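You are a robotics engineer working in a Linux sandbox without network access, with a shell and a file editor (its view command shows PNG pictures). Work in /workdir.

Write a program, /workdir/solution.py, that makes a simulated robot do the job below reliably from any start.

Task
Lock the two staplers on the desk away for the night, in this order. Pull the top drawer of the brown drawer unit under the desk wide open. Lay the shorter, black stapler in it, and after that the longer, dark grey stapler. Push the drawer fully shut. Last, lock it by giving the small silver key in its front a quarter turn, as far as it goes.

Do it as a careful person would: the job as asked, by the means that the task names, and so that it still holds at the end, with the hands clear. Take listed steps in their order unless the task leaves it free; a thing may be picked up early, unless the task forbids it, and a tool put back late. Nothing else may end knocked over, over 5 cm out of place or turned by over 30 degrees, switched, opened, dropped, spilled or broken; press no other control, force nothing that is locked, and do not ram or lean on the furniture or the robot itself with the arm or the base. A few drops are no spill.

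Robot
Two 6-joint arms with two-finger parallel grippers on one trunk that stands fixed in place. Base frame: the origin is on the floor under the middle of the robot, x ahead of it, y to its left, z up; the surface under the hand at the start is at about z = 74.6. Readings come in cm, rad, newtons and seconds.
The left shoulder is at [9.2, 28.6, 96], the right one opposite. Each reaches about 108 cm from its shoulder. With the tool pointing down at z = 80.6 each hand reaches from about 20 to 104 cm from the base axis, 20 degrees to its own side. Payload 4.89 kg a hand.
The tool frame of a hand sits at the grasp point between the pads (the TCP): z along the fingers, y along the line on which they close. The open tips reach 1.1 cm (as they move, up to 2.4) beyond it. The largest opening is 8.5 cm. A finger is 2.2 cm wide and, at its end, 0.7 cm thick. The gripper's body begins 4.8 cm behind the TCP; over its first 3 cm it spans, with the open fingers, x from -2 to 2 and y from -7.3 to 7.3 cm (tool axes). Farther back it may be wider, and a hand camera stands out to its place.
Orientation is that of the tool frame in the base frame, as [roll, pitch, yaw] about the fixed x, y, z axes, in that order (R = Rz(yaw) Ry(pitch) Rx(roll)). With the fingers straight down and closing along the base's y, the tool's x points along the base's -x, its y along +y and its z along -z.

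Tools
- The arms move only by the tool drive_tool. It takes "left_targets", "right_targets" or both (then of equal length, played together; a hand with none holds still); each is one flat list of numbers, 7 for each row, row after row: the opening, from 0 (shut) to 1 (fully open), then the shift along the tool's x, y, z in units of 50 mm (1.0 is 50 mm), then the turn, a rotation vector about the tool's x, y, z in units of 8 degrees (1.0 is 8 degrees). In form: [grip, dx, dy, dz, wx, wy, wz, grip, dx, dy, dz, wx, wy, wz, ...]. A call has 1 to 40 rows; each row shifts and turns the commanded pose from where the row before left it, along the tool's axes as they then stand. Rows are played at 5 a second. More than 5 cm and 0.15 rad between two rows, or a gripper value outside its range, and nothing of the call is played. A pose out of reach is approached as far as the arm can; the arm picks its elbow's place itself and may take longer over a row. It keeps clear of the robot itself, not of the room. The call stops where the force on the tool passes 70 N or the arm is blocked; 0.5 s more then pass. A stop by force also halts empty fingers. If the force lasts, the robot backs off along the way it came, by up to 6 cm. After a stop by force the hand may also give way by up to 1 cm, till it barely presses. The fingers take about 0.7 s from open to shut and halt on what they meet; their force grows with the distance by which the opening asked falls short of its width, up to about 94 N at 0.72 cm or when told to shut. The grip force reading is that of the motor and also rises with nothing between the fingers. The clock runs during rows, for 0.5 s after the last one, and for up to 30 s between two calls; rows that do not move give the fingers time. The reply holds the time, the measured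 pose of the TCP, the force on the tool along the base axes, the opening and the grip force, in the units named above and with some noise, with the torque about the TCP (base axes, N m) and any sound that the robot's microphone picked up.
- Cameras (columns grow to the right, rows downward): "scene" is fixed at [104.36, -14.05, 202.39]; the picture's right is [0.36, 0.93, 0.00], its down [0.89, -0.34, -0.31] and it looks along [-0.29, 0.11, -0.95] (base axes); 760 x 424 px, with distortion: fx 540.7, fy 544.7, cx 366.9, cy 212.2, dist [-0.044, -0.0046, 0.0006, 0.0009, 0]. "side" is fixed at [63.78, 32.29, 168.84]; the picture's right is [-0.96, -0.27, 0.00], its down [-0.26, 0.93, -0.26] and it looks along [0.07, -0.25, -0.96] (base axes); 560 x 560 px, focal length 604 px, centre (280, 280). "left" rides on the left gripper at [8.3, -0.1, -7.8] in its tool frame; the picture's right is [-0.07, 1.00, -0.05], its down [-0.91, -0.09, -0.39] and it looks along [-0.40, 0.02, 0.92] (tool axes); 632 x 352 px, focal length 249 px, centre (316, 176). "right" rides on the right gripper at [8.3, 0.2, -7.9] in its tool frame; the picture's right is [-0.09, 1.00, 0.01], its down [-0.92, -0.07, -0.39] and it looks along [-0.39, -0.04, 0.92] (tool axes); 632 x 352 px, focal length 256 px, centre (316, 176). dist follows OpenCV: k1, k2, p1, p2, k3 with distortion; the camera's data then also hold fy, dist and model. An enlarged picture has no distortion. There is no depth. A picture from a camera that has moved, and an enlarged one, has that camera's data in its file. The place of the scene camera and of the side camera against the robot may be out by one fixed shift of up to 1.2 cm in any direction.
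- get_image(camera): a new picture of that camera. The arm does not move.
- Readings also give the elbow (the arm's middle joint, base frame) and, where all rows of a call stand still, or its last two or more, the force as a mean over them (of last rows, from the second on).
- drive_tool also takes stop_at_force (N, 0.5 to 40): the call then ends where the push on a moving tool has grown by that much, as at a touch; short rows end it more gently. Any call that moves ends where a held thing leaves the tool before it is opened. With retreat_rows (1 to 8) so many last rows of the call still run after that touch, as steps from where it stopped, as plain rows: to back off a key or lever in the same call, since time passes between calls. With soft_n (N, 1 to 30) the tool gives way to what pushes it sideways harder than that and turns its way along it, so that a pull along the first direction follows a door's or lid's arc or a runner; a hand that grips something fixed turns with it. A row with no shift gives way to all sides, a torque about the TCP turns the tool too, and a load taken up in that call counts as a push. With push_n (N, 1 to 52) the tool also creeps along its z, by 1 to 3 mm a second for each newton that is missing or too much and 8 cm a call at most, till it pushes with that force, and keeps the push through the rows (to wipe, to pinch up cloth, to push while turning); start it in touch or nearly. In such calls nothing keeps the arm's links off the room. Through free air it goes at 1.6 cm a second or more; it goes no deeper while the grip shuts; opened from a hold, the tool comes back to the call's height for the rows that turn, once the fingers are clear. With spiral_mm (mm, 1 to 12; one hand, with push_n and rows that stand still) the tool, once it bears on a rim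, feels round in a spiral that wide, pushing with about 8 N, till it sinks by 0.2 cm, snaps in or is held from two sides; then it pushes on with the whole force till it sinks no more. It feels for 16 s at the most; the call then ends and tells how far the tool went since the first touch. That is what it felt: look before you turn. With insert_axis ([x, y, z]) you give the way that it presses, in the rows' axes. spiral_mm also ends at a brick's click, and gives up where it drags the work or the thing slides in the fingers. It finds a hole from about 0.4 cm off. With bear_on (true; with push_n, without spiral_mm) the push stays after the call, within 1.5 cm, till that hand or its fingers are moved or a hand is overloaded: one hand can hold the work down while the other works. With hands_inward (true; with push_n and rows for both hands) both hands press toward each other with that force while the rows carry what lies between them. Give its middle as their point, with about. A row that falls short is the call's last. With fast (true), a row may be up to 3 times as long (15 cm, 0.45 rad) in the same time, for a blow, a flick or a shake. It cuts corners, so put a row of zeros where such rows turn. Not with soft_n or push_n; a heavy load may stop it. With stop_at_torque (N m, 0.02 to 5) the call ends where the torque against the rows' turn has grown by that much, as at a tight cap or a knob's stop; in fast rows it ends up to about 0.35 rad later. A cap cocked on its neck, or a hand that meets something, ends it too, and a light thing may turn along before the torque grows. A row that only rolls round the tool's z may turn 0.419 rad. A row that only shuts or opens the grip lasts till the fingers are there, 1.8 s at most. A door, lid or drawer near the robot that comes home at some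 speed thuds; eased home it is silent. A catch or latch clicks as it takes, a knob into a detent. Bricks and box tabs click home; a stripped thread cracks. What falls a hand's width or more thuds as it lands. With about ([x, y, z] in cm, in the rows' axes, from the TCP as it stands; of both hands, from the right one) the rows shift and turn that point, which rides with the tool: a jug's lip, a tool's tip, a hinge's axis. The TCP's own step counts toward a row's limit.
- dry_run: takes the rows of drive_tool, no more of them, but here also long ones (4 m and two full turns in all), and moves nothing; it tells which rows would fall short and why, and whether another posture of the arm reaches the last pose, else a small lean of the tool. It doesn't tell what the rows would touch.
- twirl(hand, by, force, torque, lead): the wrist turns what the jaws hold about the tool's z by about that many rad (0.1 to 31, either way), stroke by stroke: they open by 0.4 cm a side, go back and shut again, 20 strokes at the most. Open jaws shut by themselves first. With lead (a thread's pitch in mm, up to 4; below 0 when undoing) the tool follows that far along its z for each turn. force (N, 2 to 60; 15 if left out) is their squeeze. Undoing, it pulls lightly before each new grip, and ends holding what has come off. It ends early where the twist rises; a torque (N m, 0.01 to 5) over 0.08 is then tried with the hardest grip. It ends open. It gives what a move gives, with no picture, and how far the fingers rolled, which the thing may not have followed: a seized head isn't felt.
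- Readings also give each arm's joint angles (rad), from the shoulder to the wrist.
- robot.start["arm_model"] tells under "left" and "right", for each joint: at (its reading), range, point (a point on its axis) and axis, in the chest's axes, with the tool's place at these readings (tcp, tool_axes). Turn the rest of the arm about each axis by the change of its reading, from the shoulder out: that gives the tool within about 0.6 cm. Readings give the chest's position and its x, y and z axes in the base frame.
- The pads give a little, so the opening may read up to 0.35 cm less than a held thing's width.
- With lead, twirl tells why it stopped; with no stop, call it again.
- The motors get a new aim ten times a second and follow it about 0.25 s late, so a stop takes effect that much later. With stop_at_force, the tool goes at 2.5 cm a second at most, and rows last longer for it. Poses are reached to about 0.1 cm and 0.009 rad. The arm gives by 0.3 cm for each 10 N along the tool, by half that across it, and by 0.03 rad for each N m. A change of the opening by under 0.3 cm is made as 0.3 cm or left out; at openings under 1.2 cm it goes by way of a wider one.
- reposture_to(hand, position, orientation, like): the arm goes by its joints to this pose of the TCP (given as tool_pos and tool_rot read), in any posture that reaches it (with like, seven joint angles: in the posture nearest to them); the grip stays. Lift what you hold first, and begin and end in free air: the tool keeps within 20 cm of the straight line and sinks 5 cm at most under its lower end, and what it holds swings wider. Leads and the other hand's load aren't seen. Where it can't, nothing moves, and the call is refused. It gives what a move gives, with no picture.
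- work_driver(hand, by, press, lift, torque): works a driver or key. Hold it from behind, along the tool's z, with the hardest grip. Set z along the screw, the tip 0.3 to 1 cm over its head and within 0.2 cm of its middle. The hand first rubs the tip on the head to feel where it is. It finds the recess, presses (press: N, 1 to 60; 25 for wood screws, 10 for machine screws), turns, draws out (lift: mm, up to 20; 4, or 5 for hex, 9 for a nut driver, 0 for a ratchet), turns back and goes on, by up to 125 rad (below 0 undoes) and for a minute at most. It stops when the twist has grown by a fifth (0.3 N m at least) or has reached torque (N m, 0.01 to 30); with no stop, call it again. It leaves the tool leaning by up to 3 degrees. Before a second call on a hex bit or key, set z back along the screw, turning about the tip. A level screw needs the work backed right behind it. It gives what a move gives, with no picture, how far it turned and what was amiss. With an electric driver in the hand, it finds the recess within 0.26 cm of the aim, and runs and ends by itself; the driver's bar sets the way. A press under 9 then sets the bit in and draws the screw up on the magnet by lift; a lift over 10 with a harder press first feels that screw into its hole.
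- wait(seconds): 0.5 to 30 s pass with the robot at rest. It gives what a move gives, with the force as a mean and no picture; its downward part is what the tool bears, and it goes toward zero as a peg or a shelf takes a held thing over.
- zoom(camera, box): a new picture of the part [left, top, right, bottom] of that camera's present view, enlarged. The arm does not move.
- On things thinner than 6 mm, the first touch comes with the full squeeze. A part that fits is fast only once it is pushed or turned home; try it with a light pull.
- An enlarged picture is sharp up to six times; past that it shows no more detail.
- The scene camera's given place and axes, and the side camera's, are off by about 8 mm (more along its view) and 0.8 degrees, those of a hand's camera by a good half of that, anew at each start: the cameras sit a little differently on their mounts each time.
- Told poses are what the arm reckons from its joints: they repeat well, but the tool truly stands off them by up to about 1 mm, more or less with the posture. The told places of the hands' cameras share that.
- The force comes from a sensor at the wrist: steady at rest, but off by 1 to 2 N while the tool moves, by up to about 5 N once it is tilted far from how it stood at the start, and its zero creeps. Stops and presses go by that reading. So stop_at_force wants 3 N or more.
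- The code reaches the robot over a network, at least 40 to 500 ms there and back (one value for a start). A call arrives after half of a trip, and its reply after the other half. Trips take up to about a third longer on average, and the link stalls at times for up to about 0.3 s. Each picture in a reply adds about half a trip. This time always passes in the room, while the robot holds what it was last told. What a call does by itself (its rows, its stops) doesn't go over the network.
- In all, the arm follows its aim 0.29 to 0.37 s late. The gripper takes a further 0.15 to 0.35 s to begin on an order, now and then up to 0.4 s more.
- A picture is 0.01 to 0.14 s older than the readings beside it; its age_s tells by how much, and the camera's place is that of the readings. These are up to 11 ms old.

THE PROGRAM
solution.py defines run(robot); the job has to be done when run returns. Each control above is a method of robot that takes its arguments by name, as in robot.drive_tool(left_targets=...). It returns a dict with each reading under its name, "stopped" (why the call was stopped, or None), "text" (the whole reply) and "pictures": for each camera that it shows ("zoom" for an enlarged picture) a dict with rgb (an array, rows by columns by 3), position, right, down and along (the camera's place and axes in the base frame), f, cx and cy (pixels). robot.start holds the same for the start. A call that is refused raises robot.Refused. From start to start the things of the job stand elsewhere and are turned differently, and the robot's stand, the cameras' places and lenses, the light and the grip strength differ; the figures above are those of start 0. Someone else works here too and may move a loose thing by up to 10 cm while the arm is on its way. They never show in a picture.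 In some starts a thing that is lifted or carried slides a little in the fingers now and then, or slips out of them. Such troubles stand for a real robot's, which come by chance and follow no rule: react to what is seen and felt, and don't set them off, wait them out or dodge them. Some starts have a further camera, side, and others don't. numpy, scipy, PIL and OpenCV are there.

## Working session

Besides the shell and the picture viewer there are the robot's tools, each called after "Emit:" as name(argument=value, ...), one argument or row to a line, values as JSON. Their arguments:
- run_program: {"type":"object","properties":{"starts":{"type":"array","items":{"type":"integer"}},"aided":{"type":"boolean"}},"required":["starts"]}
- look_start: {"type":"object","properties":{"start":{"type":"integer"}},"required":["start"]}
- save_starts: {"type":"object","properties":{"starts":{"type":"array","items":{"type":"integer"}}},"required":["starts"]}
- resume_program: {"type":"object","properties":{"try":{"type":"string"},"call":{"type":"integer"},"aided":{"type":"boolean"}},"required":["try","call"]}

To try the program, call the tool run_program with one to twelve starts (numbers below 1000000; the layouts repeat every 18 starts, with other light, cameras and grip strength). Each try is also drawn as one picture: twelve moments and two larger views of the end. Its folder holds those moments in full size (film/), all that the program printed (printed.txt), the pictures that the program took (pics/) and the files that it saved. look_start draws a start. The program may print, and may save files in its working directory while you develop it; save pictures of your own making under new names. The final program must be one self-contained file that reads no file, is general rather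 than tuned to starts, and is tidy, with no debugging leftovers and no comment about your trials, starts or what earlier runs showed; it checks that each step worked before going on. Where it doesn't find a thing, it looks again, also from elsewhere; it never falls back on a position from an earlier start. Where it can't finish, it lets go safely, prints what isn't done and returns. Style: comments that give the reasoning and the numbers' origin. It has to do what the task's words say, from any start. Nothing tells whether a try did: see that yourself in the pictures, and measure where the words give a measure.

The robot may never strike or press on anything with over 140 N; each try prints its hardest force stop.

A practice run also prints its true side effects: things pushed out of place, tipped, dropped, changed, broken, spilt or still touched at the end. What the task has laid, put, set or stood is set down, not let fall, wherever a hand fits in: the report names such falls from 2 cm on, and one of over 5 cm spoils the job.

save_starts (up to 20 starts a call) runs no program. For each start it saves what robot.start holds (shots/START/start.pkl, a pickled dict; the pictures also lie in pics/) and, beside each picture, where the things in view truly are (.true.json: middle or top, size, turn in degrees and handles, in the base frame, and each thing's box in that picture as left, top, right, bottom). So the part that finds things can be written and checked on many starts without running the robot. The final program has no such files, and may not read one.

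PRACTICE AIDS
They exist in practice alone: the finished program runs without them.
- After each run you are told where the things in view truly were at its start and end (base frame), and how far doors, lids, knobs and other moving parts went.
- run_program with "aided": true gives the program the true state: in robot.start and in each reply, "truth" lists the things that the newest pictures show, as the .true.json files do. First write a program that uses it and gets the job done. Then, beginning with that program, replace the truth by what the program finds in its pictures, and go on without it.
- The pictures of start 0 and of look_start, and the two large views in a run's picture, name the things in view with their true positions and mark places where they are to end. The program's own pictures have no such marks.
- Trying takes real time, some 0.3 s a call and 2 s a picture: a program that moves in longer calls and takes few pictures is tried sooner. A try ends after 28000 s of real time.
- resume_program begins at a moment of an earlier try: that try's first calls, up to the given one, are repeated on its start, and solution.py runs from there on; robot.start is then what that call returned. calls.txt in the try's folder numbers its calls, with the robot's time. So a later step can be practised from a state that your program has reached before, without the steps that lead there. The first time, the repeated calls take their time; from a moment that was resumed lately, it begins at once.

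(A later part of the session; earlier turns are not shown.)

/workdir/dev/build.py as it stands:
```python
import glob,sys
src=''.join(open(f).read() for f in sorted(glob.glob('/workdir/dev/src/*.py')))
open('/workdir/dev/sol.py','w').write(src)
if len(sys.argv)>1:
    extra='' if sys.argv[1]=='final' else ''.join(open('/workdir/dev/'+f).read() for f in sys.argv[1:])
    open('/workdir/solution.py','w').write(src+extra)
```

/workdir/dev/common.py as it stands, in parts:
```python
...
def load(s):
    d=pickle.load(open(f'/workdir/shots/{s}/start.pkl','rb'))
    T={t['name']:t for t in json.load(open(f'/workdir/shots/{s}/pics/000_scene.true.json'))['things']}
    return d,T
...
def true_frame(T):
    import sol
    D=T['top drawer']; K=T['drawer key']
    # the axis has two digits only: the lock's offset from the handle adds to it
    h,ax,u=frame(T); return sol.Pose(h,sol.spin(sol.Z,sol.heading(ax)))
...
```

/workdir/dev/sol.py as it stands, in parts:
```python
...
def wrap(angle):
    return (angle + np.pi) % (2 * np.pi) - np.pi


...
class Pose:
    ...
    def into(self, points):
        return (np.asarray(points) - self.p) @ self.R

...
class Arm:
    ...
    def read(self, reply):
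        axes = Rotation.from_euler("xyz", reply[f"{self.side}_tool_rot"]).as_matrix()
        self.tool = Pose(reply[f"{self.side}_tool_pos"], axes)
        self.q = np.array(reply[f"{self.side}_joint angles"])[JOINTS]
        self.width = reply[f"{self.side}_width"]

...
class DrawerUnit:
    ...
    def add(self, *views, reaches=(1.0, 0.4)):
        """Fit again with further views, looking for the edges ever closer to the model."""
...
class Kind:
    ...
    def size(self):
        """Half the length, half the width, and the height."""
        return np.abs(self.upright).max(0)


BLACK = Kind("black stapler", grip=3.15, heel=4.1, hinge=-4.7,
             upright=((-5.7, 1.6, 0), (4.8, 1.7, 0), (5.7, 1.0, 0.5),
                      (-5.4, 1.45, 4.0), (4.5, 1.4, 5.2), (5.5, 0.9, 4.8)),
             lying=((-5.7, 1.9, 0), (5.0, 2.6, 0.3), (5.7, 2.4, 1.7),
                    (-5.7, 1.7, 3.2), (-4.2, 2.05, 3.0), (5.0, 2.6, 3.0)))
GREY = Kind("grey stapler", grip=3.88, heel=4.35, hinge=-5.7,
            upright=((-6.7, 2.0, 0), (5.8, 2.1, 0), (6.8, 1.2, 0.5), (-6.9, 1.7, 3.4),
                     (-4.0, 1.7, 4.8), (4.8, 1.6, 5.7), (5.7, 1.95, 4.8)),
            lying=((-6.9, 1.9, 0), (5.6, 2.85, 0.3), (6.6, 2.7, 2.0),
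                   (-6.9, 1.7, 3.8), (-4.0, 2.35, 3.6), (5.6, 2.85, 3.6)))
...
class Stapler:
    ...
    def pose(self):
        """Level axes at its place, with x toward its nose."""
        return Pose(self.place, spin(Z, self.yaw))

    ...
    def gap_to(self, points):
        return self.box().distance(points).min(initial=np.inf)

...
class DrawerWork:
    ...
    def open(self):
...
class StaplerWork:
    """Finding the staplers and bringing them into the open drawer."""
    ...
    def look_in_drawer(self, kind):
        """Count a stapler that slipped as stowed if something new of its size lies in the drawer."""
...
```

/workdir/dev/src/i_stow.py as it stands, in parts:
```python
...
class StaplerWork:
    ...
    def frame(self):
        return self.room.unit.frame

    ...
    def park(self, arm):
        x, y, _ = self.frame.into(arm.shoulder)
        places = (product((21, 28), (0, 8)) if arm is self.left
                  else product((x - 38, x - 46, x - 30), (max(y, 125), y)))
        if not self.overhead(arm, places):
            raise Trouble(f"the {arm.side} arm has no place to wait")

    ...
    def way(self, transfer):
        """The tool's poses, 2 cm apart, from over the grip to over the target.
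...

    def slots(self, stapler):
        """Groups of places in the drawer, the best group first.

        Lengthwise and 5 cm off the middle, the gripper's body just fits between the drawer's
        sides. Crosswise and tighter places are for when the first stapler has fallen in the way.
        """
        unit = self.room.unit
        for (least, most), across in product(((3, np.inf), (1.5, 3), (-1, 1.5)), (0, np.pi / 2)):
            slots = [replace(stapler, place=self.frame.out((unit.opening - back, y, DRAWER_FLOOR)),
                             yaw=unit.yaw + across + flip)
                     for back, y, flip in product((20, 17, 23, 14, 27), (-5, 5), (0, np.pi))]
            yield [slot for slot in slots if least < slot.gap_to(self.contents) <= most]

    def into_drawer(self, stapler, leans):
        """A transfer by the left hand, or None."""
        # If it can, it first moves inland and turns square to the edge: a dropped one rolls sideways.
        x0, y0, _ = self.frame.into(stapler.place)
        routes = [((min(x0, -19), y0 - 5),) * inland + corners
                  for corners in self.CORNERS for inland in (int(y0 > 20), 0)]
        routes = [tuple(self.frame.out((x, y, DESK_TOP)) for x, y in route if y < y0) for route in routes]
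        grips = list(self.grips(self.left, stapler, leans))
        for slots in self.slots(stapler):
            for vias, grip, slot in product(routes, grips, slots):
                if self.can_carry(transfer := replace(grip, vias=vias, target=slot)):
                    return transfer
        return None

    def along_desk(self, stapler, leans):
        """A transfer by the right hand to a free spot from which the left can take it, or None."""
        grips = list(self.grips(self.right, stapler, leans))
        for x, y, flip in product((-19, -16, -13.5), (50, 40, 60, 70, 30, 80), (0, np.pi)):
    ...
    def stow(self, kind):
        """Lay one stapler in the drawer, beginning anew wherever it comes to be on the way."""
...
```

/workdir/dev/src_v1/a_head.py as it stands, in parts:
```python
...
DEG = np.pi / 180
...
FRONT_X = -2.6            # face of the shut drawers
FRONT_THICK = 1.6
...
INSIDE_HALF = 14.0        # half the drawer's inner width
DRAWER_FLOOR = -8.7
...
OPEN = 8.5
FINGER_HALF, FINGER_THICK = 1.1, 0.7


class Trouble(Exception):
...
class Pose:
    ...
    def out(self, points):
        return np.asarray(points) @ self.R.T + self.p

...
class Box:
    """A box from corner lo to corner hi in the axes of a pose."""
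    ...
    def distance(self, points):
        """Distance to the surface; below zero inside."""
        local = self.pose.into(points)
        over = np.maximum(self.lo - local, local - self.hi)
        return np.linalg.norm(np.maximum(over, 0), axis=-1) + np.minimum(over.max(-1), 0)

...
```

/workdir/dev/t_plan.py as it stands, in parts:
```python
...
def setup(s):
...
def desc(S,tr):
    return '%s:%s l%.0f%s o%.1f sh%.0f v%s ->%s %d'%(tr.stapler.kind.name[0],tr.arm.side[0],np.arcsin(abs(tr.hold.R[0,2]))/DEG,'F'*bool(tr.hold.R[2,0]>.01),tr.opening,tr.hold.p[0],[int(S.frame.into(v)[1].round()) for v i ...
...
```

```bash
cd /workdir/dev; cat rec.py; echo ------; cat t_plan.py; echo ------; cat t_dr.py; echo -----; cat common.py; ls ../shots | tr '\n' ' '; ls ../runs/013_start31
```

```text
# ---- dev recorder
import pickle, sys, traceback, time
np.set_printoptions(precision=2, suppress=True, linewidth=200)
PICS, TRUTH, LOG = [], {}, open('log.txt', 'w')
def log(*a): print(*a, file=LOG, flush=True)
def _truth(r):
    for x in r.get('truth') or []: TRUTH[x['name']] = x
_call = Body.call
def _rec(self, control, **kw):
    if not TRUTH: _truth(self.robot.start)
    r = _call(self, control, **kw); _truth(r)
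    names = [f.name for f in traceback.extract_stack()]; names = names[len(names) - names[::-1].index('run'):-1]
    where = '.'.join(n for n in names if n not in ('command', 'play', '<lambda>', '__enter__', '__exit__', 'view'))
    U = self.room.unit
    if control in ('get_image', 'zoom'):
        p = dict(r['pictures']['zoom' if control == 'zoom' else kw['camera']])
        p.update(name='%d %s' % (len(PICS), where), cam=kw['camera'], T=dict(TRUTH), read={k: v for k, v in self.reply.items() if k not in ('pictures', 'truth')},
                 unit=U and dict(origin=U.origin.copy(), yaw=U.yaw, mount=U.mount.copy(), opening=U.opening, k=len(U.openings)),
                 known=[(s.kind.name, s.place, s.yaw, s.lying) for s in self.room.staplers.values()])
        PICS.append(p); log('   pic', p['name'], kw['camera'])
    else:
        h = kw.get('hand') or ('right' if 'right_targets' in kw else 'left'); F = U.frame if U else Pose()
        log('%.1f' % r['t'], where, h[0], control if control != 'drive_tool' else len(kw[h + '_targets']) // 7, 'p', F.into(r[h + '_tool_pos']), 'F', np.round(r[h + '_wrist_force'] @ F.R, 1), 'M', r[h + '_wrist_torque'] @ F.R,
            'w', r[h + '_width'], (r['stopped'] or '')[:110], *[l[:160] for l in r['text'].split('\n') if not l.startswith(('left_', 'right_', 'chest', 't:', 'left joints', 'right joints', 'stopped'))])
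    return r
Body.call = _rec
_add = DrawerUnit.add
def _add2(self, *v, **k):
    _add(self, *v, **k); e = ''
    if 'drawer key' in TRUTH: e = 'lockerr %s trueopen %s' % ((self.lock - TRUTH['drawer key']['pivot']) @ self.frame.R, TRUTH.get('top drawer', {}).get('now'))
    log('   fit', self.origin, '%.2f' % (self.yaw / DEG), 'size %.3f' % self.size, 'ls', self.lock_shift, 'mount', self.mount[:3], self.mount[3:] / DEG, 'open', np.array(self.openings), 'agree', np.array([self.agreement(p) for p in range(3)]), e)
DrawerUnit.add = _add2
def _show(s, frame):
    e = ''
    if s.kind.name in TRUTH:
        T = TRUTH[s.kind.name]; yaw = np.radians(T['yaw'] + 90); e = ' err %s %.0f' % (((s.place - T['centre']) @ spin(Z, yaw))[:2], wrap(s.yaw - yaw) / DEG)
    return '%s%s %.2f %s %.0f%s%s' % (s.kind.name[:5], ' SIDE' * s.lying, s.score, frame.into(s.place)[:2], wrap(s.yaw - heading(frame.R[:, 0])) / DEG, ' old' * (not s.fresh), e)
_look = StaplerWork.look
def _look2(self, *c):
    r = _look(self, *c); log('   seen', *[_show(s, self.frame) + ';' for s in self.room.staplers.values()]); return r
StaplerWork.look = _look2
_run = run
def run(robot):
    t = time.process_time()
    try: globals().get('explore', _run)(robot)
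    except Exception: traceback.print_exc(file=sys.stdout)
    finally: pickle.dump((PICS, {k: v for k, v in robot.start.items()}), open('pics.pkl', 'wb')); log('cpu', time.process_time() - t)
------
from t_stap import *
class Fake:
    Refused=RuntimeError
    def __init__(s,d): s.start=d
def setup(s):
    d,T=load(s);F=true_frame(T);F.p[2]=T['black stapler']['foot_top_z'][0]-DESK_TOP
    b=Body(Fake(d)); b.room.unit=DrawerUnit(F.out([.1,.35,0]),heading(F.R[:,0])); b.room.staplers={k:true_stapler(T,k) for k in(BLACK,GREY)}; b.log=[]
    def put(arm,q): arm.q=q; arm.tool=arm.poses(q)[0]
    def travel(arm,goal):
        t=time.time(); r=b.room.route(arm,goal); put(arm,goal)
        if len(r)>2 or time.time()-t>1: b.log.append('[route %d %.1fs]'%(len(r),time.time()-t))
    b.travel=travel; b.put=put
    return b,DrawerWork(b),StaplerWork(b)
def slide(b,D,goal):
    arm=D.arm; t=time.time(); st=D.handle_style(goal); b.log.append('%s %.1fs'%(st,time.time()-t)); arm.width=3
    assert b.go(arm,[D.handle_pose(st,D.unit.opening).back(f) for f in(12,8,4.5)],st[4])
    D.unit.openings=[goal]; b.put(arm,arm.solve([D.handle_pose(st,goal).back(4.5)],st[4])[0])
def desc(S,tr):
    return '%s:%s l%.0f%s o%.1f sh%.0f v%s ->%s %d'%(tr.stapler.kind.name[0],tr.arm.side[0],np.arcsin(abs(tr.hold.R[0,2]))/DEG,'F'*bool(tr.hold.R[2,0]>.01),tr.opening,tr.hold.p[0],[int(S.frame.into(v)[1].round()) for v in tr.vias],S.frame.into(tr.target.place)[:2].round().astype(int),round(wrap(tr.target.yaw-S.room.unit.yaw)/DEG))
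def stow(b,S,k):
    out=[]
    for i in range(2):
        s=b.room.staplers[k]; t=time.time(); tr=S.plan(s); out.append((tr,S.way(tr)))
        a=tr.arm; b.log.append(desc(S,tr)+' %.1fs'%(time.time()-t))
        a.width=OPEN; assert b.go(a,tr.approach[:1])
        b.put(a,a.solve([S.risen(tr.target.pose@tr.hold)])[0]); del b.room.staplers[k]
        if a is S.left: S.stowed.add(k); S.contents=np.vstack([S.contents,tr.target.footprint()]); return out
        b.room.staplers[k]=tr.target
    raise Trouble('relay twice')
def whole(b,D,S):
    S.park(S.right); assert b.go(D.arm,D.viewpoints(3)); slide(b,D,35); stow(b,S,BLACK); stow(b,S,GREY); slide(b,D,0)
    st=D.key_style(); b.log.append('key%s'%(st,)); D.arm.width=3.6
    for a,o in((90,5),(45,5),(0,5),(90,5)): assert b.go(D.arm,[D.key_pose(st,a*DEG,o)],st[2])
    D.leave()
if __name__=='__main__':
    for s in [int(a) for a in sys.argv[1:]] or range(18):
        b,D,S=setup(s)
        try: whole(b,D,S)
        except Trouble as e: b.log.append('TROUBLE %s'%e)
        print(s,*b.log,flush=True)
------
from t_stap import *
ims=[]
for run in sys.argv[1:]:
  for path in sorted(glob.glob('/workdir/runs/%s*'%run)):
    V=rec(os.path.basename(path))
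    for v in V:
        if 'look_in_drawer.close_up' not in v.name: continue
        U=DrawerUnit(v.u['origin'],v.u['yaw']); U.openings=[v.u['opening']]; P=things_in_drawer(v,U); im=bgr(v,label=False)
        k=400/im.shape[1]; im=cv2.resize(im,None,fx=k,fy=k,interpolation=cv2.INTER_AREA)
        for p in v.pixels(P): cv2.circle(im,tuple((p*k).astype(int)),1,(0,0,255),-1)
        print(path[-11:],v.rgb.shape,len(P),np.median(v.rgb)); ims.append(im)
sheet(ims,4)
-----
import pickle,json,sys,numpy as np,glob,os,cv2
np.set_printoptions(precision=2,suppress=True,linewidth=200)
def starts(): return sorted(int(x) for x in os.listdir('/workdir/shots'))
def load(s):
    d=pickle.load(open(f'/workdir/shots/{s}/start.pkl','rb'))
    T={t['name']:t for t in json.load(open(f'/workdir/shots/{s}/pics/000_scene.true.json'))['things']}
    return d,T
def frame(T):
    """origin top handle (z=desk top); a out of drawer, u left"""
    D=T['top drawer'];K=T['drawer key']
    ax=np.array(D['axis'],float); ax/=np.linalg.norm(ax)
    h=np.array(D['handles'][0])-ax*D['now']
    u=np.array([ax[1],-ax[0],0])
    return h,ax,u
def project(p,X):
    X=np.asarray(X,float)-p['position']
    z=X@p['along']; x=X@p['right']/z; y=X@p['down']/z
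    if 'dist' in p and p['dist'] is not None:
        k1,k2,p1,p2,k3=p['dist']; r2=np.minimum(x*x+y*y,1.5); k=1+k1*r2+k2*r2**2+k3*r2**3
        x,y=x*k+2*p1*x*y+p2*(r2+2*x*x),y*k+p1*(r2+2*y*y)+2*p2*x*y
    uv=np.stack([p['cx']+p['f']*x,p['cy']+p.get('fy',p['f'])*y],-1)
    uv[z<=0]=-1e4
    return uv
def ortho(p,G):
    uv=project(p,G).astype(np.float32)-0.5
    H,W=p['rgb'].shape[:2]
    ok=(uv[...,0]>=0)&(uv[...,0]<=W-1)&(uv[...,1]>=0)&(uv[...,1]<=H-1)
    return cv2.remap(p['rgb'],uv[...,0],uv[...,1],cv2.INTER_LINEAR),ok
def true_frame(T):
    import sol
    D=T['top drawer']; K=T['drawer key']
    # the axis has two digits only: the lock's offset from the handle adds to it
    h,ax,u=frame(T); return sol.Pose(h,sol.spin(sol.Z,sol.heading(ax)))
def run_views(path,start,names=None,skip=()):
    import sol
    d,_=load(start); arms=[sol.Arm(d,h) for h in('left','right')]; out=[]
    for p in pickle.load(open(path+'/pics.pkl','rb')):
        if names and p['name'] not in names: continue
        for a in arms: a.read(p['read'])
        v=sol.View(p,arms); v.name=p['name']; v.T=p['T']; out.append(v)
    return out
def draw_unit(U,v,warm,op,reach=.4):
    im=(255*(v.rgb/255)**.6).astype(np.uint8)[:,:,::-1].copy(); e,parts=U.edges(v,op); P=U.place(e[:,0],parts,op)
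    for p in v.pixels(P[v.shows(P)]): cv2.circle(im,tuple(np.round(p).astype(int)),1,(0,0,255),-1)
    for p in U.match(v,warm,op,reach)['pixels']: cv2.circle(im,tuple(np.round(p).astype(int)),1,(0,255,0),-1)
    return im
def sheet(ims,nc=3):
    H=max(i.shape[0] for i in ims);W=max(i.shape[1] for i in ims)
    ims=[np.pad(i,((0,H-i.shape[0]),(0,W-i.shape[1]),(0,0))) for i in ims]
    while len(ims)%nc: ims.append(ims[0]*0)
    cv2.imwrite('/workdir/dev/sheet.png',np.vstack([np.hstack(ims[i:i+nc]) for i in range(0,len(ims),nc)]))
def rec(path):
    import sol
    P,d=pickle.load(open(glob.glob('/workdir/runs/%s*'%path)[0]+'/pics.pkl','rb')); arms=[sol.Arm(d,h) for h in('left','right')]; out=[]
    for p in P:
        for a in arms: a.read(p['read'])
        v=sol.View(p,arms); v.name=p['name']; v.T=p['T']; v.cam=p['cam']; v.u=u=p['unit']; v.known=p['known']; v.read=p['read']
        if u:
            v.F=sol.Pose(u['origin'],sol.spin(sol.Z,u['yaw']))
            if v.cam=='left': v.correct(u['mount'])
        out.append(v)
    return out
def bgr(v,g=.7,label=True):
    im=(255*(v.rgb/255)**g).astype(np.uint8)[:,:,::-1].copy()
    if label: cv2.putText(im,v.name,(5,15),0,.5,(0,255,255),1)
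    return im
def fitto(im,H=352,W=632):
    k=min(H/im.shape[0],W/im.shape[1]); return im if k==1 else cv2.resize(im,None,fx=k,fy=k,interpolation=cv2.INTER_AREA)
0 1 10 1000 100010 10005 11 12 13 14 15 16 17 18 19 2 20 200011 20006 2001 21 22 23 24 25 26 27 28 29 3 30 300012 30007 3002 31 32 33 34 35 36 4 400013 40008 4003 5 500014 50009 5004 51 6 600015 7 700016 8 800017 9 900018 999999 calls.txt
film
film.png
log.txt
pics
pics.pkl
printed.txt
solution.py
```

```bash
cd /workdir; cat > solution.py <<'E'
def run(robot):
    s = robot.start
    print({k: s[k] for k in s if k.startswith(('left_tool_pos','right_tool_pos','left_wrist','right_wrist','left_width','right_width'))})
    for c in ('scene','right','left'):
        robot.get_image(camera=c)
E
```

```text
(no output)
```

Emit:
resume_program(
  try="016_start8111",
  call=84,
)

```text
start 8111: the program ran to its end; ended at 144 s after 3 calls; force stops 0; side effects: grey stapler lever is still touched; picture: runs/017_start8111/film.png
truly, at the start (base frame, cm): top drawer middle [105.4, 6.8, 48.9], slid to 0.0 (shut 0.0, open 35.0); black stapler middle [84.1, -44.7, 75.9], turned 163.0 degrees; grey stapler middle [49.2, -48.2, 75.9], turned -24.0 degrees; drawer key middle [82.6, 8.0, 57.2], turned to 0.0 degrees (shut 0.0, open 90.0); grey stapler lever middle [49.6, -47.5, 78.7], turned to -0.0 degrees (shut 0.0, open 10.0); grey stapler tray middle [49.7, -47.2, 77.0], slid to 0.02 (shut 0.0, open 8.2); grey stapler magazine middle [49.1, -48.5, 77.4], turned to 0.0 degrees (shut 0.0, open 6.0)
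truly, at the end (base frame, cm): top drawer middle [80.9, 31.7, 48.9], slid to 34.96 (shut 0.0, open 35.0); black stapler middle [81.0, 32.3, 47.9], turned -87.0 degrees; top desk drawer top [81.8, 30.6, 46.3], turned -136.0 degrees; grey stapler middle [67.2, -26.9, 75.9], turned -135.0 degrees; drawer key middle [58.1, 32.9, 57.2], turned to 0.0 degrees (shut 0.0, open 90.0); grey stapler lever middle [67.8, -27.5, 78.4], turned to 2.4 degrees (shut 0.0, open 10.0); grey stapler magazine middle [67.0, -26.7, 77.2], turned to 2.4 degrees (shut 0.0, open 6.0); grey stapler tray middle [68.0, -27.7, 76.7], slid to 0.02 (shut 0.0, open 8.2); grey stapler release button middle [62.2, -22.0, 75.8], slid to -0.0 (shut 0.0, open 0.3); invoice bottom sheet middle [73.6, -55.5, 74.3], its own corners [[70.5, -43.0, 74.3], [60.8, -54.2, 74.3], [76.7, -67.9, 74.3], [86.4, -56.8, 74.3]], 100% lying open; invoice top sheet middle [74.1, -55.4, 74.3], its own corners [[71.3, -42.8, 74.3], [61.3, -53.7, 74.3], [76.8, -67.9, 74.3], [86.8, -57.0, 74.3]], 100% lying open; order form top sheet middle [60.2, -68.3, 74.3], its own corners [[59.0, -55.6, 74.3], [47.7, -65.2, 74.3], [61.4, -81.1, 74.3], [72.6, -71.5, 74.3]], 100% lying open; order form bottom sheet middle [59.7, -68.4, 74.3], its own corners [[58.2, -55.7, 74.3], [47.2, -65.6, 74.3], [61.2, -81.2, 74.3], [72.2, -71.3, 74.3]], 100% lying open; staple strip middle [90.5, -64.5, 75.0], turned -141.0 degrees; staple box middle [88.6, -66.2, 75.0], turned -138.0 degrees; staple strip middle [88.6, -66.3, 75.0], turned -138.0 degrees
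truly, parts that move: top drawer slides from 0 (shut) to 350 (open) mm: 0 at the start, 0 to 349.9 on the way, 349.6 at the end; drawer key turns from 0 (shut) to 90 (open) degrees: 0 at the start, 0 to 0 on the way, 0 at the end; grey stapler lever turns from 0 (shut) to 10 (open) degrees: -0 at the start, -0 to 2.4 on the way, 2.4 at the end; grey stapler tray slides from 0 (shut) to 82 (open) mm: 0.2 at the start, 0.2 to 0.2 on the way, 0.2 at the end; grey stapler magazine turns from 0 (shut) to 6 (open) degrees: 0 at the start, 0 to 2.4 on the way, 2.4 at the end; middle drawer slides from 0 (shut) to 350 (open) mm: 0 at the start, 0 to 0 on the way, 0 at the end; black stapler lever turns from 0 (shut) to 12 (open) degrees: -0 at the start, -0 to -0 on the way, -0 at the end; black stapler tray slides from 0 (shut) to 82 (open) mm: 0.2 at the start, 0 to 0.2 on the way, 0 at the end
{'left_tool_pos': [75.59, 36.11, 100.43], 'left_wrist_force': [0.0, 0.6, 0.7], 'left_wrist_torque': [-0.06, 0.0, -0.01], 'left_width': 8.51, 'right_tool_pos': [67.99, -27.54, 80.77], 'right_wrist_force': [-0.1, 0.4, 1.5], 'right_wrist_torque': [-0.13, -0.04, 0.0], 'right_width': 3.69}
```

Emit:
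resume_program(
  try="016_start8111",
  call=103,
)

```text
start 8111: the program ran to its end; ended at 191 s after 3 calls; force stops 0; side effects: the hand isn't clear of black stapler; picture: runs/018_start8111/film.png
truly, at the start (base frame, cm): top drawer middle [105.4, 6.8, 48.9], slid to 0.0 (shut 0.0, open 35.0); black stapler middle [84.1, -44.7, 75.9], turned 163.0 degrees; grey stapler middle [49.2, -48.2, 75.9], turned -24.0 degrees; drawer key middle [82.6, 8.0, 57.2], turned to 0.0 degrees (shut 0.0, open 90.0); grey stapler lever middle [49.6, -47.5, 78.7], turned to -0.0 degrees (shut 0.0, open 10.0); grey stapler tray middle [49.7, -47.2, 77.0], slid to 0.02 (shut 0.0, open 8.2); grey stapler magazine middle [49.1, -48.5, 77.4], turned to 0.0 degrees (shut 0.0, open 6.0)
truly, at the end (base frame, cm): top drawer middle [80.9, 31.7, 48.9], slid to 34.96 (shut 0.0, open 35.0); black stapler middle [80.0, 31.0, 47.9], turned -87.0 degrees; top desk drawer top [81.8, 30.6, 46.3], turned -136.0 degrees; grey stapler middle [83.9, 34.6, 47.9], turned -135.0 degrees; drawer key middle [58.1, 32.9, 57.2], turned to 0.0 degrees (shut 0.0, open 90.0); grey stapler lever middle [84.4, 34.1, 50.7], turned to -0.0 degrees (shut 0.0, open 10.0); grey stapler release button middle [79.0, 39.6, 47.8], slid to -0.0 (shut 0.0, open 0.3); black stapler tray middle [78.4, 30.9, 47.9], slid to 0.0 (shut 0.0, open 8.2); black stapler magazine middle [79.2, 29.6, 47.9], turned to 0.0 degrees (shut 0.0, open 8.0); black stapler pusher middle [76.0, 32.6, 47.9], slid to 8.3 (shut 0.0, open 8.3); black stapler lever middle [78.0, 29.3, 47.9], turned to -0.0 degrees (shut 0.0, open 12.0); letter scale tare button middle [22.4, -94.8, 76.2], slid to -0.0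 (shut 0.0, open 0.2); binder clip middle [16.0, -100.5, 75.1], turned -116.0 degrees; letter scale middle [32.3, -97.1, 75.2], turned -136.0 degrees; lock bar middle [83.3, 4.3, 37.0], slid to -0.0 (shut 0.0, open 0.6); pen middle [8.9, -107.5, 74.8], turned -128.0 degrees
truly, parts that move: top drawer slides from 0 (shut) to 350 (open) mm: 0 at the start, 0 to 349.6 on the way, 349.6 at the end; drawer key turns from 0 (shut) to 90 (open) degrees: 0 at the start, 0 to 0 on the way, 0 at the end; grey stapler lever turns from 0 (shut) to 10 (open) degrees: -0 at the start, -0 to 4.1 on the way, -0 at the end; grey stapler tray slides from 0 (shut) to 82 (open) mm: 0.2 at the start, 0.2 to 0.2 on the way, 0.2 at the end; grey stapler magazine turns from 0 (shut) to 6 (open) degrees: 0 at the start, 0 to 0 on the way, 0 at the end; grey stapler release button slides from 0 (shut) to 3 (open) mm: -0 at the start, -0 to -0 on the way, -0 at the end; black stapler magazine turns from 0 (shut) to 8 (open) degrees: 0 at the start, 0 to 0 on the way, 0 at the end; black stapler lever turns from 0 (shut) to 12 (open) degrees: -0 at the start, -0 to -0 on the way, -0 at the end
{'left_tool_pos': [83.36, 35.14, 51.31], 'left_wrist_force': [0.4, -0.5, 0.5], 'left_wrist_torque': [0.11, 0.07, -0.01], 'left_width': 6.4, 'right_tool_pos': [18.11, -83.56, 100.55], 'right_wrist_force': [0.4, 0.0, 0.6], 'right_wrist_torque': [-0.02, 0.05, 0.02], 'right_width': 6.44}
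```

```bash
cd /workdir; cp dev/solution_v30.py solution.py; ls runs | tail -3
```

```text
016_start8112
017_start8111
018_start8111
```

```bash
cd /workdir/dev; cp -r src src_v30; cat > t_slot.py <<'E'
from t_plan import *
from multiprocessing import Pool
def one(a):
    s,i=a; rng=np.random.default_rng(100*s+i)
    b,D,S=setup(s); S.park(S.right); D.unit.openings=[35.0]; S.park(S.left)
    k=b.room.staplers.pop(BLACK); S.stowed.add(BLACK)
    k=replace(k,place=S.frame.out((15+rng.normal(0,2),np.clip(-2+rng.normal(0,3),-7,7),DRAWER_FLOOR)),yaw=D.unit.yaw+rng.normal(0,.9),lying=True)
    # as perceived: a little larger than the stapler
    S.contents=k.pose.out(np.mgrid[-6:6.1,-2.8:2.8:7j,1:2].reshape(3,-1).T)
    t=time.process_time()
    try:
        tr=stow(b,S,GREY)[-1][0]
        true=k.pose.out(np.mgrid[-5.7:5.7:20j,-2.5:2.5:9j,1:2].reshape(3,-1).T)
        return s,tr.target.gap_to(true),time.process_time()-t,desc(S,tr)
    except Trouble as e: return s,-9,time.process_time()-t,str(e)
if __name__=='__main__':
    R=Pool(os.cpu_count()).map(one,[(s,i) for s in range(18) for i in range(int(sys.argv[1]))],1)
    g=np.array([r[1] for r in R]); t=np.array([r[2] for r in R])
    print('n',len(g),'fail',(g==-9).sum(),'<0',(g<0).sum(),'<1',(g<1).sum(),'<2',(g<2).sum(),'<3',(g<3).sum(),'cpu',np.percentile(t,[50,90,100]))
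    for r in sorted(R,key=lambda r:r[1])[:12]: print(r)
E
nproc; python3 build.py; export OMP_NUM_THREADS=1 OPENBLAS_NUM_THREADS=1; time python3 t_slot.py 8
python3 - <<'E'
p='src/i_stow.py'; s=open(p).read()
a=s.index('    def slots(self, stapler):'); b=s.index('    def into_drawer(')
s=s[:a]+'''    def slots(self, stapler):
        """Groups of places in the drawer, the best group first."""
        unit = self.room.unit

        def places(backs, ys, turns):
            return [replace(stapler, place=self.frame.out((unit.opening - back, y, DRAWER_FLOOR)),
                            yaw=unit.yaw + turn * DEG) for back, y, turn in product(backs, ys, turns)]

        # Lengthwise and 5 cm off the middle, the gripper's body just fits between the drawer's sides.
        yield [slot for slot in places((20, 17, 23, 14, 27), (-5, 5), (0, 180))
               if slot.gap_to(self.contents) > 3]

        # The first stapler may have fallen in the way. Then, for each turn, take the place clear
        # of it where this one (with 1 cm to spare) and the gripper's body are farthest from the walls.
        mouth = Box((FRONT_X, -INSIDE_HALF, -np.inf),
                    (FRONT_X - FRONT_THICK + unit.opening, INSIDE_HALF, np.inf), self.frame)
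        corners = [(sx * x, sy * y, 0) for x, y in (stapler.kind.size[:2] + 1, BODY_HALF)
                   for sx, sy in product((-1, 1), repeat=2)]

        def clearance(slot):
            return -mouth.distance(slot.pose.out(corners)).max()

        turns = [[slot for slot in places(range(10, 32), np.linspace(-7.8, 7.8, 13), [turn])
                  if clearance(slot) > 0] for turn in sorted(range(-75, 91, 15), key=abs)]
        for least in (3, 2, 1):   # the opened fingers need 3 cm beside it, the shut ones 1
            free = [[slot for slot in slots if slot.gap_to(self.contents) > least] for slots in turns]
            best = [max(slots, key=clearance) for slots in free if slots]
            yield [replace(slot, yaw=slot.yaw + flip) for slot in best for flip in (0, np.pi)]

'''+s[b:]
open(p,'w').write(s)
p='src/a_head.py'; s=open(p).read()
s=s.replace("FINGER_HALF, FINGER_THICK = 1.1, 0.7\n","FINGER_HALF, FINGER_THICK = 1.1, 0.7\nBODY_HALF = (2.0, 7.3)\n")
open(p,'w').write(s)
E
python3 build.py; time python3 t_slot.py 8
```

```text
2
n 144 fail 0 <0 23 <1 36 <2 54 <3 88 cpu [0.17 0.49 0.89]
(9, np.float64(-0.9999999999999999), 0.16569298400000143, 'g:l l0 o8.5 sh0 v[62, 12, 3] ->[15 -5] -180')
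(9, np.float64(-0.9999999999999999), 0.15499548999999924, 'g:l l0 o8.5 sh0 v[62, 12, 3] ->[15 -5] -180')
(12, np.float64(-0.9999999999999999), 0.15479015000000018, 'g:l l30 o8.5 sh0 v[77, 12, 3] ->[12 -5] 0')
(12, np.float64(-0.9999999999999999), 0.16341467200000004, 'g:l l30 o8.5 sh0 v[77, 12, 3] ->[12 -5] 0')
(12, np.float64(-0.9999999999999999), 0.16871267600000017, 'g:l l30 o8.5 sh0 v[77, 12, 3] ->[12 -5] 0')
(17, np.float64(-0.9999999999999999), 0.44589208199999675, 'g:l l20 o8.5 sh0 v[45, 12, 3] ->[15 -5] 0')
(17, np.float64(-0.9999999999999999), 0.47288172200000034, 'g:l l20 o8.5 sh0 v[45, 12, 3] ->[15 -5] 0')
(17, np.float64(-0.7878214013298164), 0.48664483800000014, 'g:l l20 o8.5 sh0 v[45, 12, 3] ->[15 -5] 0')
(15, np.float64(-0.7439692801382358), 0.1645224419999991, 'g:l l0 o8.5 sh0 v[63, 12, 3] ->[ 8 -5] -180')
(15, np.float64(-0.4452142870850395), 0.1689192929999983, 'g:l l0 o8.5 sh0 v[63, 12, 3] ->[15 -5] -180')
(6, np.float64(-0.43726540490082133), 0.43235526700000015, 'g:l l30 o8.5 sh2 v[45, 13, 6] ->[12  5] 0')
(1, np.float64(-0.3976044392760678), 0.411885909, 'g:l l20 o8.5 sh0 v[45, 12, 3] ->[8 5] 0')
n 144 fail 0 <0 0 <1 0 <2 4 <3 12 cpu [ 0.46  1.58 12.99]
(11, np.float64(1.3163864463039574), 1.5965790650000002, 'g:l l30 o8.5 sh2 v[73, 12, 3] ->[6 5] 0')
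(6, np.float64(1.3854234478796448), 2.287637898, 'g:l l30 o8.5 sh0 v[45, 13, 6] ->[8 5] 15')
(6, np.float64(1.4011209948715826), 12.985137717000004, 'g:l l30 o8.5 sh-2 v[15] ->[18 -4] 30')
(6, np.float64(1.5432237770553114), 5.697432035999999, 'g:l l30 o8.5 sh0 v[55, 13, 6] ->[6 5] 15')
(12, np.float64(2.355387495992875), 2.2691406209999982, 'g:l l20F o8.5 sh0 v[12, 3] ->[20  5] -15')
(12, np.float64(2.3869232657332637), 1.6485479719999958, 'g:l l30 o8.5 sh0 v[77, 12, 3] ->[7 5] 15')
(6, np.float64(2.4436719130806552), 5.450470784, 'g:l l30 o8.5 sh0 v[30] ->[21  4] -60')
(11, np.float64(2.443906160554524), 1.1332383749999977, 'g:l l30 o8.5 sh2 v[13, 6] ->[ 7 -4] 105')
(11, np.float64(2.4966013255258455), 0.44410432100000463, 'g:l l30 o8.5 sh2 v[73, 12, 3] ->[6 6] 0')
(13, np.float64(2.5233111905476266), 1.0908447990000028, 'g:l l30 o8.5 sh-2 v[12, 3] ->[22 -4] 60')
(11, np.float64(2.652042225579954), 0.6035864250000031, 'g:l l30 o8.5 sh2 v[12, 3] ->[23 -5] 90')
(12, np.float64(2.7063123949917647), 1.2902710569999982, 'g:l l20 o8.5 sh0 v[12, 3] ->[22 -4] 60')
real	0m23.763s
user	0m44.264s
sys	0m0.566s

real	1m10.699s
user	2m16.472s
sys	0m0.401s
```

```bash
cd /workdir/dev; export OMP_NUM_THREADS=1 OPENBLAS_NUM_THREADS=1
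python3 - <<'E'
p='src/i_stow.py'; s=open(p).read()
s=s.replace("(with 1 cm to spare)","(with 2 cm to spare)").replace("stapler.kind.size[:2] + 1, BODY_HALF","stapler.kind.size[:2] + 2, BODY_HALF")
s=s.replace("for least in (3, 2, 1):   #","for least in (3, 2, 1, 0):   #")
open(p,'w').write(s)
E
python3 build.py; time python3 t_slot.py 12; python3 t_plan.py | cut -c1-260
cat > t_dr2.py <<'E'
from t_stap import *
from PIL import Image
ims=[]
for f,s in (('015_start7017/pics/085_zoom',7017),('016_start8102/pics/065_zoom',8102),('016_start8111/pics/086_zoom',8111)):
    d,T=load(s%18); F=true_frame(T)
    print(s,T['top drawer']['centre'],json.load(open(f'/workdir/runs/{f}.json')))
E
python3 t_dr2.py
```

```text
n 216 fail 0 <0 0 <1 3 <2 9 <3 25 cpu [0.41 1.42 5.71]
(11, np.float64(0.2988351900002568), 0.7084046020000017, 'g:l l30 o8.5 sh2 v[73, 12, 3] ->[11  5] 0')
(6, np.float64(0.4475173538935597), 4.080826162000001, 'g:l l30 o8.5 sh0 v[15] ->[ 6 -1] 60')
(6, np.float64(0.6384913638807017), 3.1234227110000035, 'g:l l30 o8.5 sh0 v[45, 15] ->[10 -4] -15')
(6, np.float64(1.354103324240843), 5.714178756999996, 'g:l l30 o8.5 sh0 v[30] ->[22 -4] 75')
(6, np.float64(1.3854234478796448), 1.7807112220000008, 'g:l l30 o8.5 sh0 v[45, 13, 6] ->[8 5] 15')
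(11, np.float64(1.4028425614960647), 1.2404767089999993, 'g:l l30 o8.5 sh2 v[73, 12, 3] ->[7 6] 0')
(11, np.float64(1.607589239426379), 0.8105119829999978, 'g:l l30F o8.5 sh2 v[30] ->[23 -3] -90')
(6, np.float64(1.6642751720370597), 2.035063308000005, 'g:l l30 o8.5 sh0 v[45, 13, 6] ->[8 4] 30')
(6, np.float64(1.793671913080649), 5.459235449000001, 'g:l l30 o8.5 sh0 v[30] ->[21  3] -60')
(15, np.float64(2.3525956782952515), 0.39455864300001053, 'g:l l0 o8.5 sh0 v[63, 12, 3] ->[9 6] -180')
(3, np.float64(2.3759452652176276), 1.8089369870000027, 'g:l l10 o8.5 sh0 v[12, 3] ->[ 6 -4] 105')
(3, np.float64(2.387415455320976), 1.6229285450000006, 'g:l l10F o8.5 sh0 v[45, 13, 6] ->[ 5 -4] -75')
0 (30, 0, 0, 1, 1) 0.0s b:l l20 o8.5 sh0 v[36, 12, 3] ->[15 -5] -180 0.1s [route 3 0.1s] g:l l20 o8.5 sh0 v[67, 12, 3] ->[15  5] 0 0.1s (30, 0, 0, 1, 1) 0.0s [route 3 0.1s] key(20, 1, -1) [route 3 0.1s] [route 3 0.0s]
1 (30, 0, 0, 1, 1) 0.0s b:l l20 o8.5 sh0 v[62, 12, 3] ->[15 -5] 0 0.1s [route 3 0.1s] g:r l0 o8.5 sh0 v[] ->[-19  50] 0 0.6s g:l l20 o8.5 sh0 v[45, 12, 3] ->[15  5] 0 0.1s (30, 0, 0, 1, 1) 0.0s [route 3 0.0s] key(20, 1, -1) [route 3 0.1s] [route 3 0.0s]
2 (30, 0, 0, 1, 1) 0.0s b:l l0 o8.5 sh0 v[34, 12, 3] ->[15 -5] 0 0.1s [route 3 0.1s] g:l l0 o8.5 sh0 v[66, 12, 3] ->[15  5] 0 0.1s (30, 0, 0, 1, 1) 0.0s [route 3 0.0s] key(20, 1, -1) [route 3 0.2s] [route 3 0.0s]
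3 (30, 0, 0, 1, 1) 0.0s b:l l10 o8.5 sh0 v[62, 12, 3] ->[15 -5] 0 0.2s [route 3 0.2s] g:r l0 o8.5 sh0 v[] ->[-19  50] -2 0.6s g:l l10 o8.5 sh0 v[45, 12, 3] ->[15  5] 0 0.1s (30, 0, 0, 1, 1) 0.0s [route 3 0.0s] key(20, 1, -1) [route 3 0.1s] [route 3 0.0s]
4 (30, 0, 0, 1, 1) 0.0s b:l l0 o8.5 sh0 v[42, 12, 3] ->[15 -5] 0 0.1s [route 3 0.1s] g:l l0 o8.5 sh0 v[56, 12, 3] ->[15  5] -180 0.1s (30, 0, 0, 1, 1) 0.0s key(20, 1, -1) [route 3 0.1s]
5 (30, 0, 0, 1, 1) 0.0s b:l l20 o8.5 sh0 v[55, 12, 3] ->[15 -5] 0 0.2s [route 3 0.0s] g:r l0 o8.5 sh0 v[] ->[-19  50] 1 0.6s g:l l20 o8.5 sh0 v[45, 12, 3] ->[15  5] 0 0.1s (30, 0, 0, 1, 1) 0.0s [route 3 0.0s] key(20, 1, -1) [route 3 0.2s] [route 3 0.0s]
6 (40, 0, 2.5, 1, 1) 0.0s b:l l30 o8.5 sh-2 v[13, 6] ->[12 -5] -180 0.1s [route 3 0.0s] g:r l0 o8.5 sh0 v[] ->[-19  50] 3 0.6s g:l l30 o8.5 sh2 v[45, 13, 6] ->[12  5] 0 0.1s (40, 0, 2.5, 1, 1) 0.0s key(20, 1, -1) [route 5 0.2s] [route 3 0.0s]
7 (40, 0, 0, 1, 1) 0.0s b:l l30 o8.5 sh-2 v[12, 3] ->[12 -5] -180 0.1s [route 3 0.0s] g:l l30 o8.5 sh-2 v[64, 12, 3] ->[12  5] -180 0.1s (40, 0, 0, 1, 1) 0.0s key(20, 1, -1) [route 5 0.2s] [route 3 0.0s]
8 (30, 0, 0, 1, 1) 0.0s b:l l10 o8.5 sh0 v[43, 12, 3] ->[15 -5] 0 0.1s [route 3 0.1s] g:l l10 o8.5 sh0 v[63, 12, 3] ->[15  5] 0 0.1s (30, 0, 0, 1, 1) 0.0s key(20, 1, -1) [route 3 0.2s] [route 3 0.0s]
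9 (30, 0, 0, 1, 1) 0.0s b:l l0 o8.5 sh0 v[25, 12, 3] ->[15 -5] 0 0.1s [route 3 0.1s] g:l l0 o8.5 sh0 v[62, 12, 3] ->[15  5] -180 0.1s (30, 0, 0, 1, 1) 0.0s key(20, 1, -1) [route 4 0.1s]
10 (30, 0, 0, 1, 1) 0.0s b:l l0 o8.5 sh0 v[12, 3] ->[15 -5] -180 0.3s [route 3 0.1s] g:l l10 o8.5 sh0 v[58, 12, 3] ->[15  5] 0 0.1s (30, 0, 0, 1, 1) 0.0s key(20, 1, -1) [route 3 0.1s] [route 3 0.0s]
11 (30, 0, 0, 1, 1) 0.0s [route 3 0.0s] b:r l0 o8.5 sh0 v[] ->[-19  50] -3 0.8s b:l l10 o8.5 sh0 v[45, 12, 3] ->[15 -5] 0 0.1s g:l l30 o8.5 sh2 v[73, 12, 3] ->[12  5] 0 0.1s (30, 0, 0, 1, 1) 0.0s [route 3 0.0s] key(20, 1, -1) [route 4 0.1s] [route 3 0.0s]
12 (30, 0, 0, 1, 1) 0.0s [route 3 0.0s] b:r l30 o8.5 sh2 v[] ->[-19  50] -1 0.8s b:l l20 o8.5 sh0 v[45, 12, 3] ->[15 -5] 0 0.1s g:l l30 o8.5 sh0 v[77, 12, 3] ->[12  5] 0 0.1s (30, 0, 0, 1, 1) 0.0s [route 3 0.0s] key(20, 1, -1) [route 3 0.1s] [route 3 0.0s]
13 (30, 0, 0, 1, 1) 0.0s [route 3 0.1s] b:r l0 o8.5 sh0 v[] ->[-19  50] -2 0.8s b:l l20 o8.5 sh0 v[45, 12, 3] ->[15 -5] 0 0.1s g:l l30 o8.5 sh0 v[12, 3] ->[12  5] 0 0.1s (30, 0, 0, 1, 1) 0.0s [route 3 0.0s] key(20, 1, -1) [route 3 0.1s] [route 3 0.0s]
14 (30, 0, 0, 1, 1) 0.0s b:l l20 o8.5 sh0 v[27, 12, 3] ->[15 -5] -180 0.1s [route 3 0.2s] g:r l0 o8.5 sh0 v[] ->[-19  50] -4 0.6s g:l l0 o8.5 sh0 v[45, 12, 3] ->[15  5] 0 0.1s (30, 0, 0, 1, 1) 0.0s [route 3 0.0s] key(20, 1, -1) [route 3 0.1s] [route 3 0.0s]
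15 (30, 0, 0, 1, 1) 0.0s b:l l0 o8.5 sh0 v[31, 12, 3] ->[15 -5] 0 0.1s [route 3 0.1s] g:l l0 o8.5 sh0 v[63, 12, 3] ->[15  5] -180 0.1s (30, 0, 0, 1, 1) 0.0s key(-20, 1, 1) [route 3 0.0s]
16 (30, 0, 0, 1, 1) 0.0s b:l l20 o8.5 sh0 v[44, 12, 3] ->[15 -5] -180 0.2s [route 3 0.1s] g:r l0 o8.5 sh0 v[] ->[-19  50] 1 0.7s g:l l20 o8.5 sh0 v[45, 12, 3] ->[15  5] 0 0.1s (30, 0, 0, 1, 1) 0.0s [route 3 0.0s] key(20, 1, -1) [route 3 0.1s] [route 3 0.0s]
17 (30, 0, 0, 1, 1) 0.0s [route 3 0.0s] b:r l0 o8.5 sh0 v[] ->[-19  50] 2 0.9s b:l l20 o8.5 sh0 v[45, 12, 3] ->[15 -5] 0 0.1s g:r l0 o8.5 sh0 v[] ->[-19  50] 2 0.6s g:l l20 o8.5 sh0 v[45, 12, 3] ->[15  5] 0 0.1s (30, 0, 0, 1, 1) 0.0s [route 3 0.0s] key(20, 1, 
7017 [59.7, 87.7, 50.3] {'position': [15.83, 76.3, 109.23], 'right': [-0.9765, 0.2152, 0.011], 'down': [0.1937, 0.8541, 0.4828], 'along': [0.0945, 0.4735, -0.8757], 'f': 435.3, 'cx': 373.7, 'cy': 327.8, 'age_s': 0.018}
8102 [106.6, 20.0, 50.3] {'position': [67.33, 47.0, 109.46], 'right': [-0.1483, 0.9889, -0.0138], 'down': [0.8695, 0.1371, 0.4746], 'along': [0.4712, 0.0584, -0.8801], 'f': 422.5, 'cx': 351.9, 'cy': 312.5, 'age_s': 0.042}
8111 [105.4, 6.8, 48.9] {'position': [67.72, 36.97, 108.62], 'right': [-0.0059, 0.9998, 0.0195], 'down': [0.9316, -0.0017, 0.3635], 'along': [0.3635, 0.0203, -0.9313], 'f': 439.1, 'cx': 364.5, 'cy': 256.9, 'age_s': 0.02}
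real	1m28.673s
user	2m51.726s
sys	0m0.294s
```

Emit:
save_starts(
  starts=[7017,8102,8111],
)

```text
shots/7017: start.pkl, pics/000_scene.true.json, pics/000_right.true.json, pics/000_left.true.json, pics/000_side.true.json
shots/8102: start.pkl, pics/000_scene.true.json, pics/000_right.true.json, pics/000_left.true.json, pics/000_side.true.json
shots/8111: start.pkl, pics/000_scene.true.json, pics/000_right.true.json, pics/000_left.true.json, pics/000_side.true.json
```

```bash
cd /workdir/dev; cat > e_slot.py <<'E'

# ---- dev: lay the black one askew in the middle, and have it found by the picture
_slots = StaplerWork.slots
def _slots2(self, stapler):
    if stapler.kind is not BLACK:
        yield from _slots(self, stapler); return
    rng = np.random.default_rng(int(abs(self.body.robot.start['left_tool_pos'][0]) * 100))
    for _ in range(6):
        p = self.frame.out((15 + rng.normal(0, 1), rng.normal(0, 1), DRAWER_FLOOR)); a = self.room.unit.yaw + rng.normal(0, .8)
        yield [replace(stapler, place=p, yaw=a + f) for f in (0, np.pi)]
StaplerWork.slots = _slots2
_stow = StaplerWork.stow
def _stow2(self, kind):
    _stow(self, kind)
    self.contents = np.zeros((0, 3)); self.look_in_drawer(kind)
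StaplerWork.stow = _stow2
_carry = StaplerWork.carry
def _carry2(self, t):
    print(t.stapler.kind.name, t.arm.side, 'to', self.frame.into(t.target.place).round(1), round(wrap(t.target.yaw - self.room.unit.yaw) / DEG), 'gap %.1f' % t.target.gap_to(self.contents), [int(self.frame.into(v)[1]) for v in t.vias])
    _carry(self, t)
StaplerWork.carry = _carry2
E
python3 build.py rec.py e_slot.py
```

```text
(no output)
```

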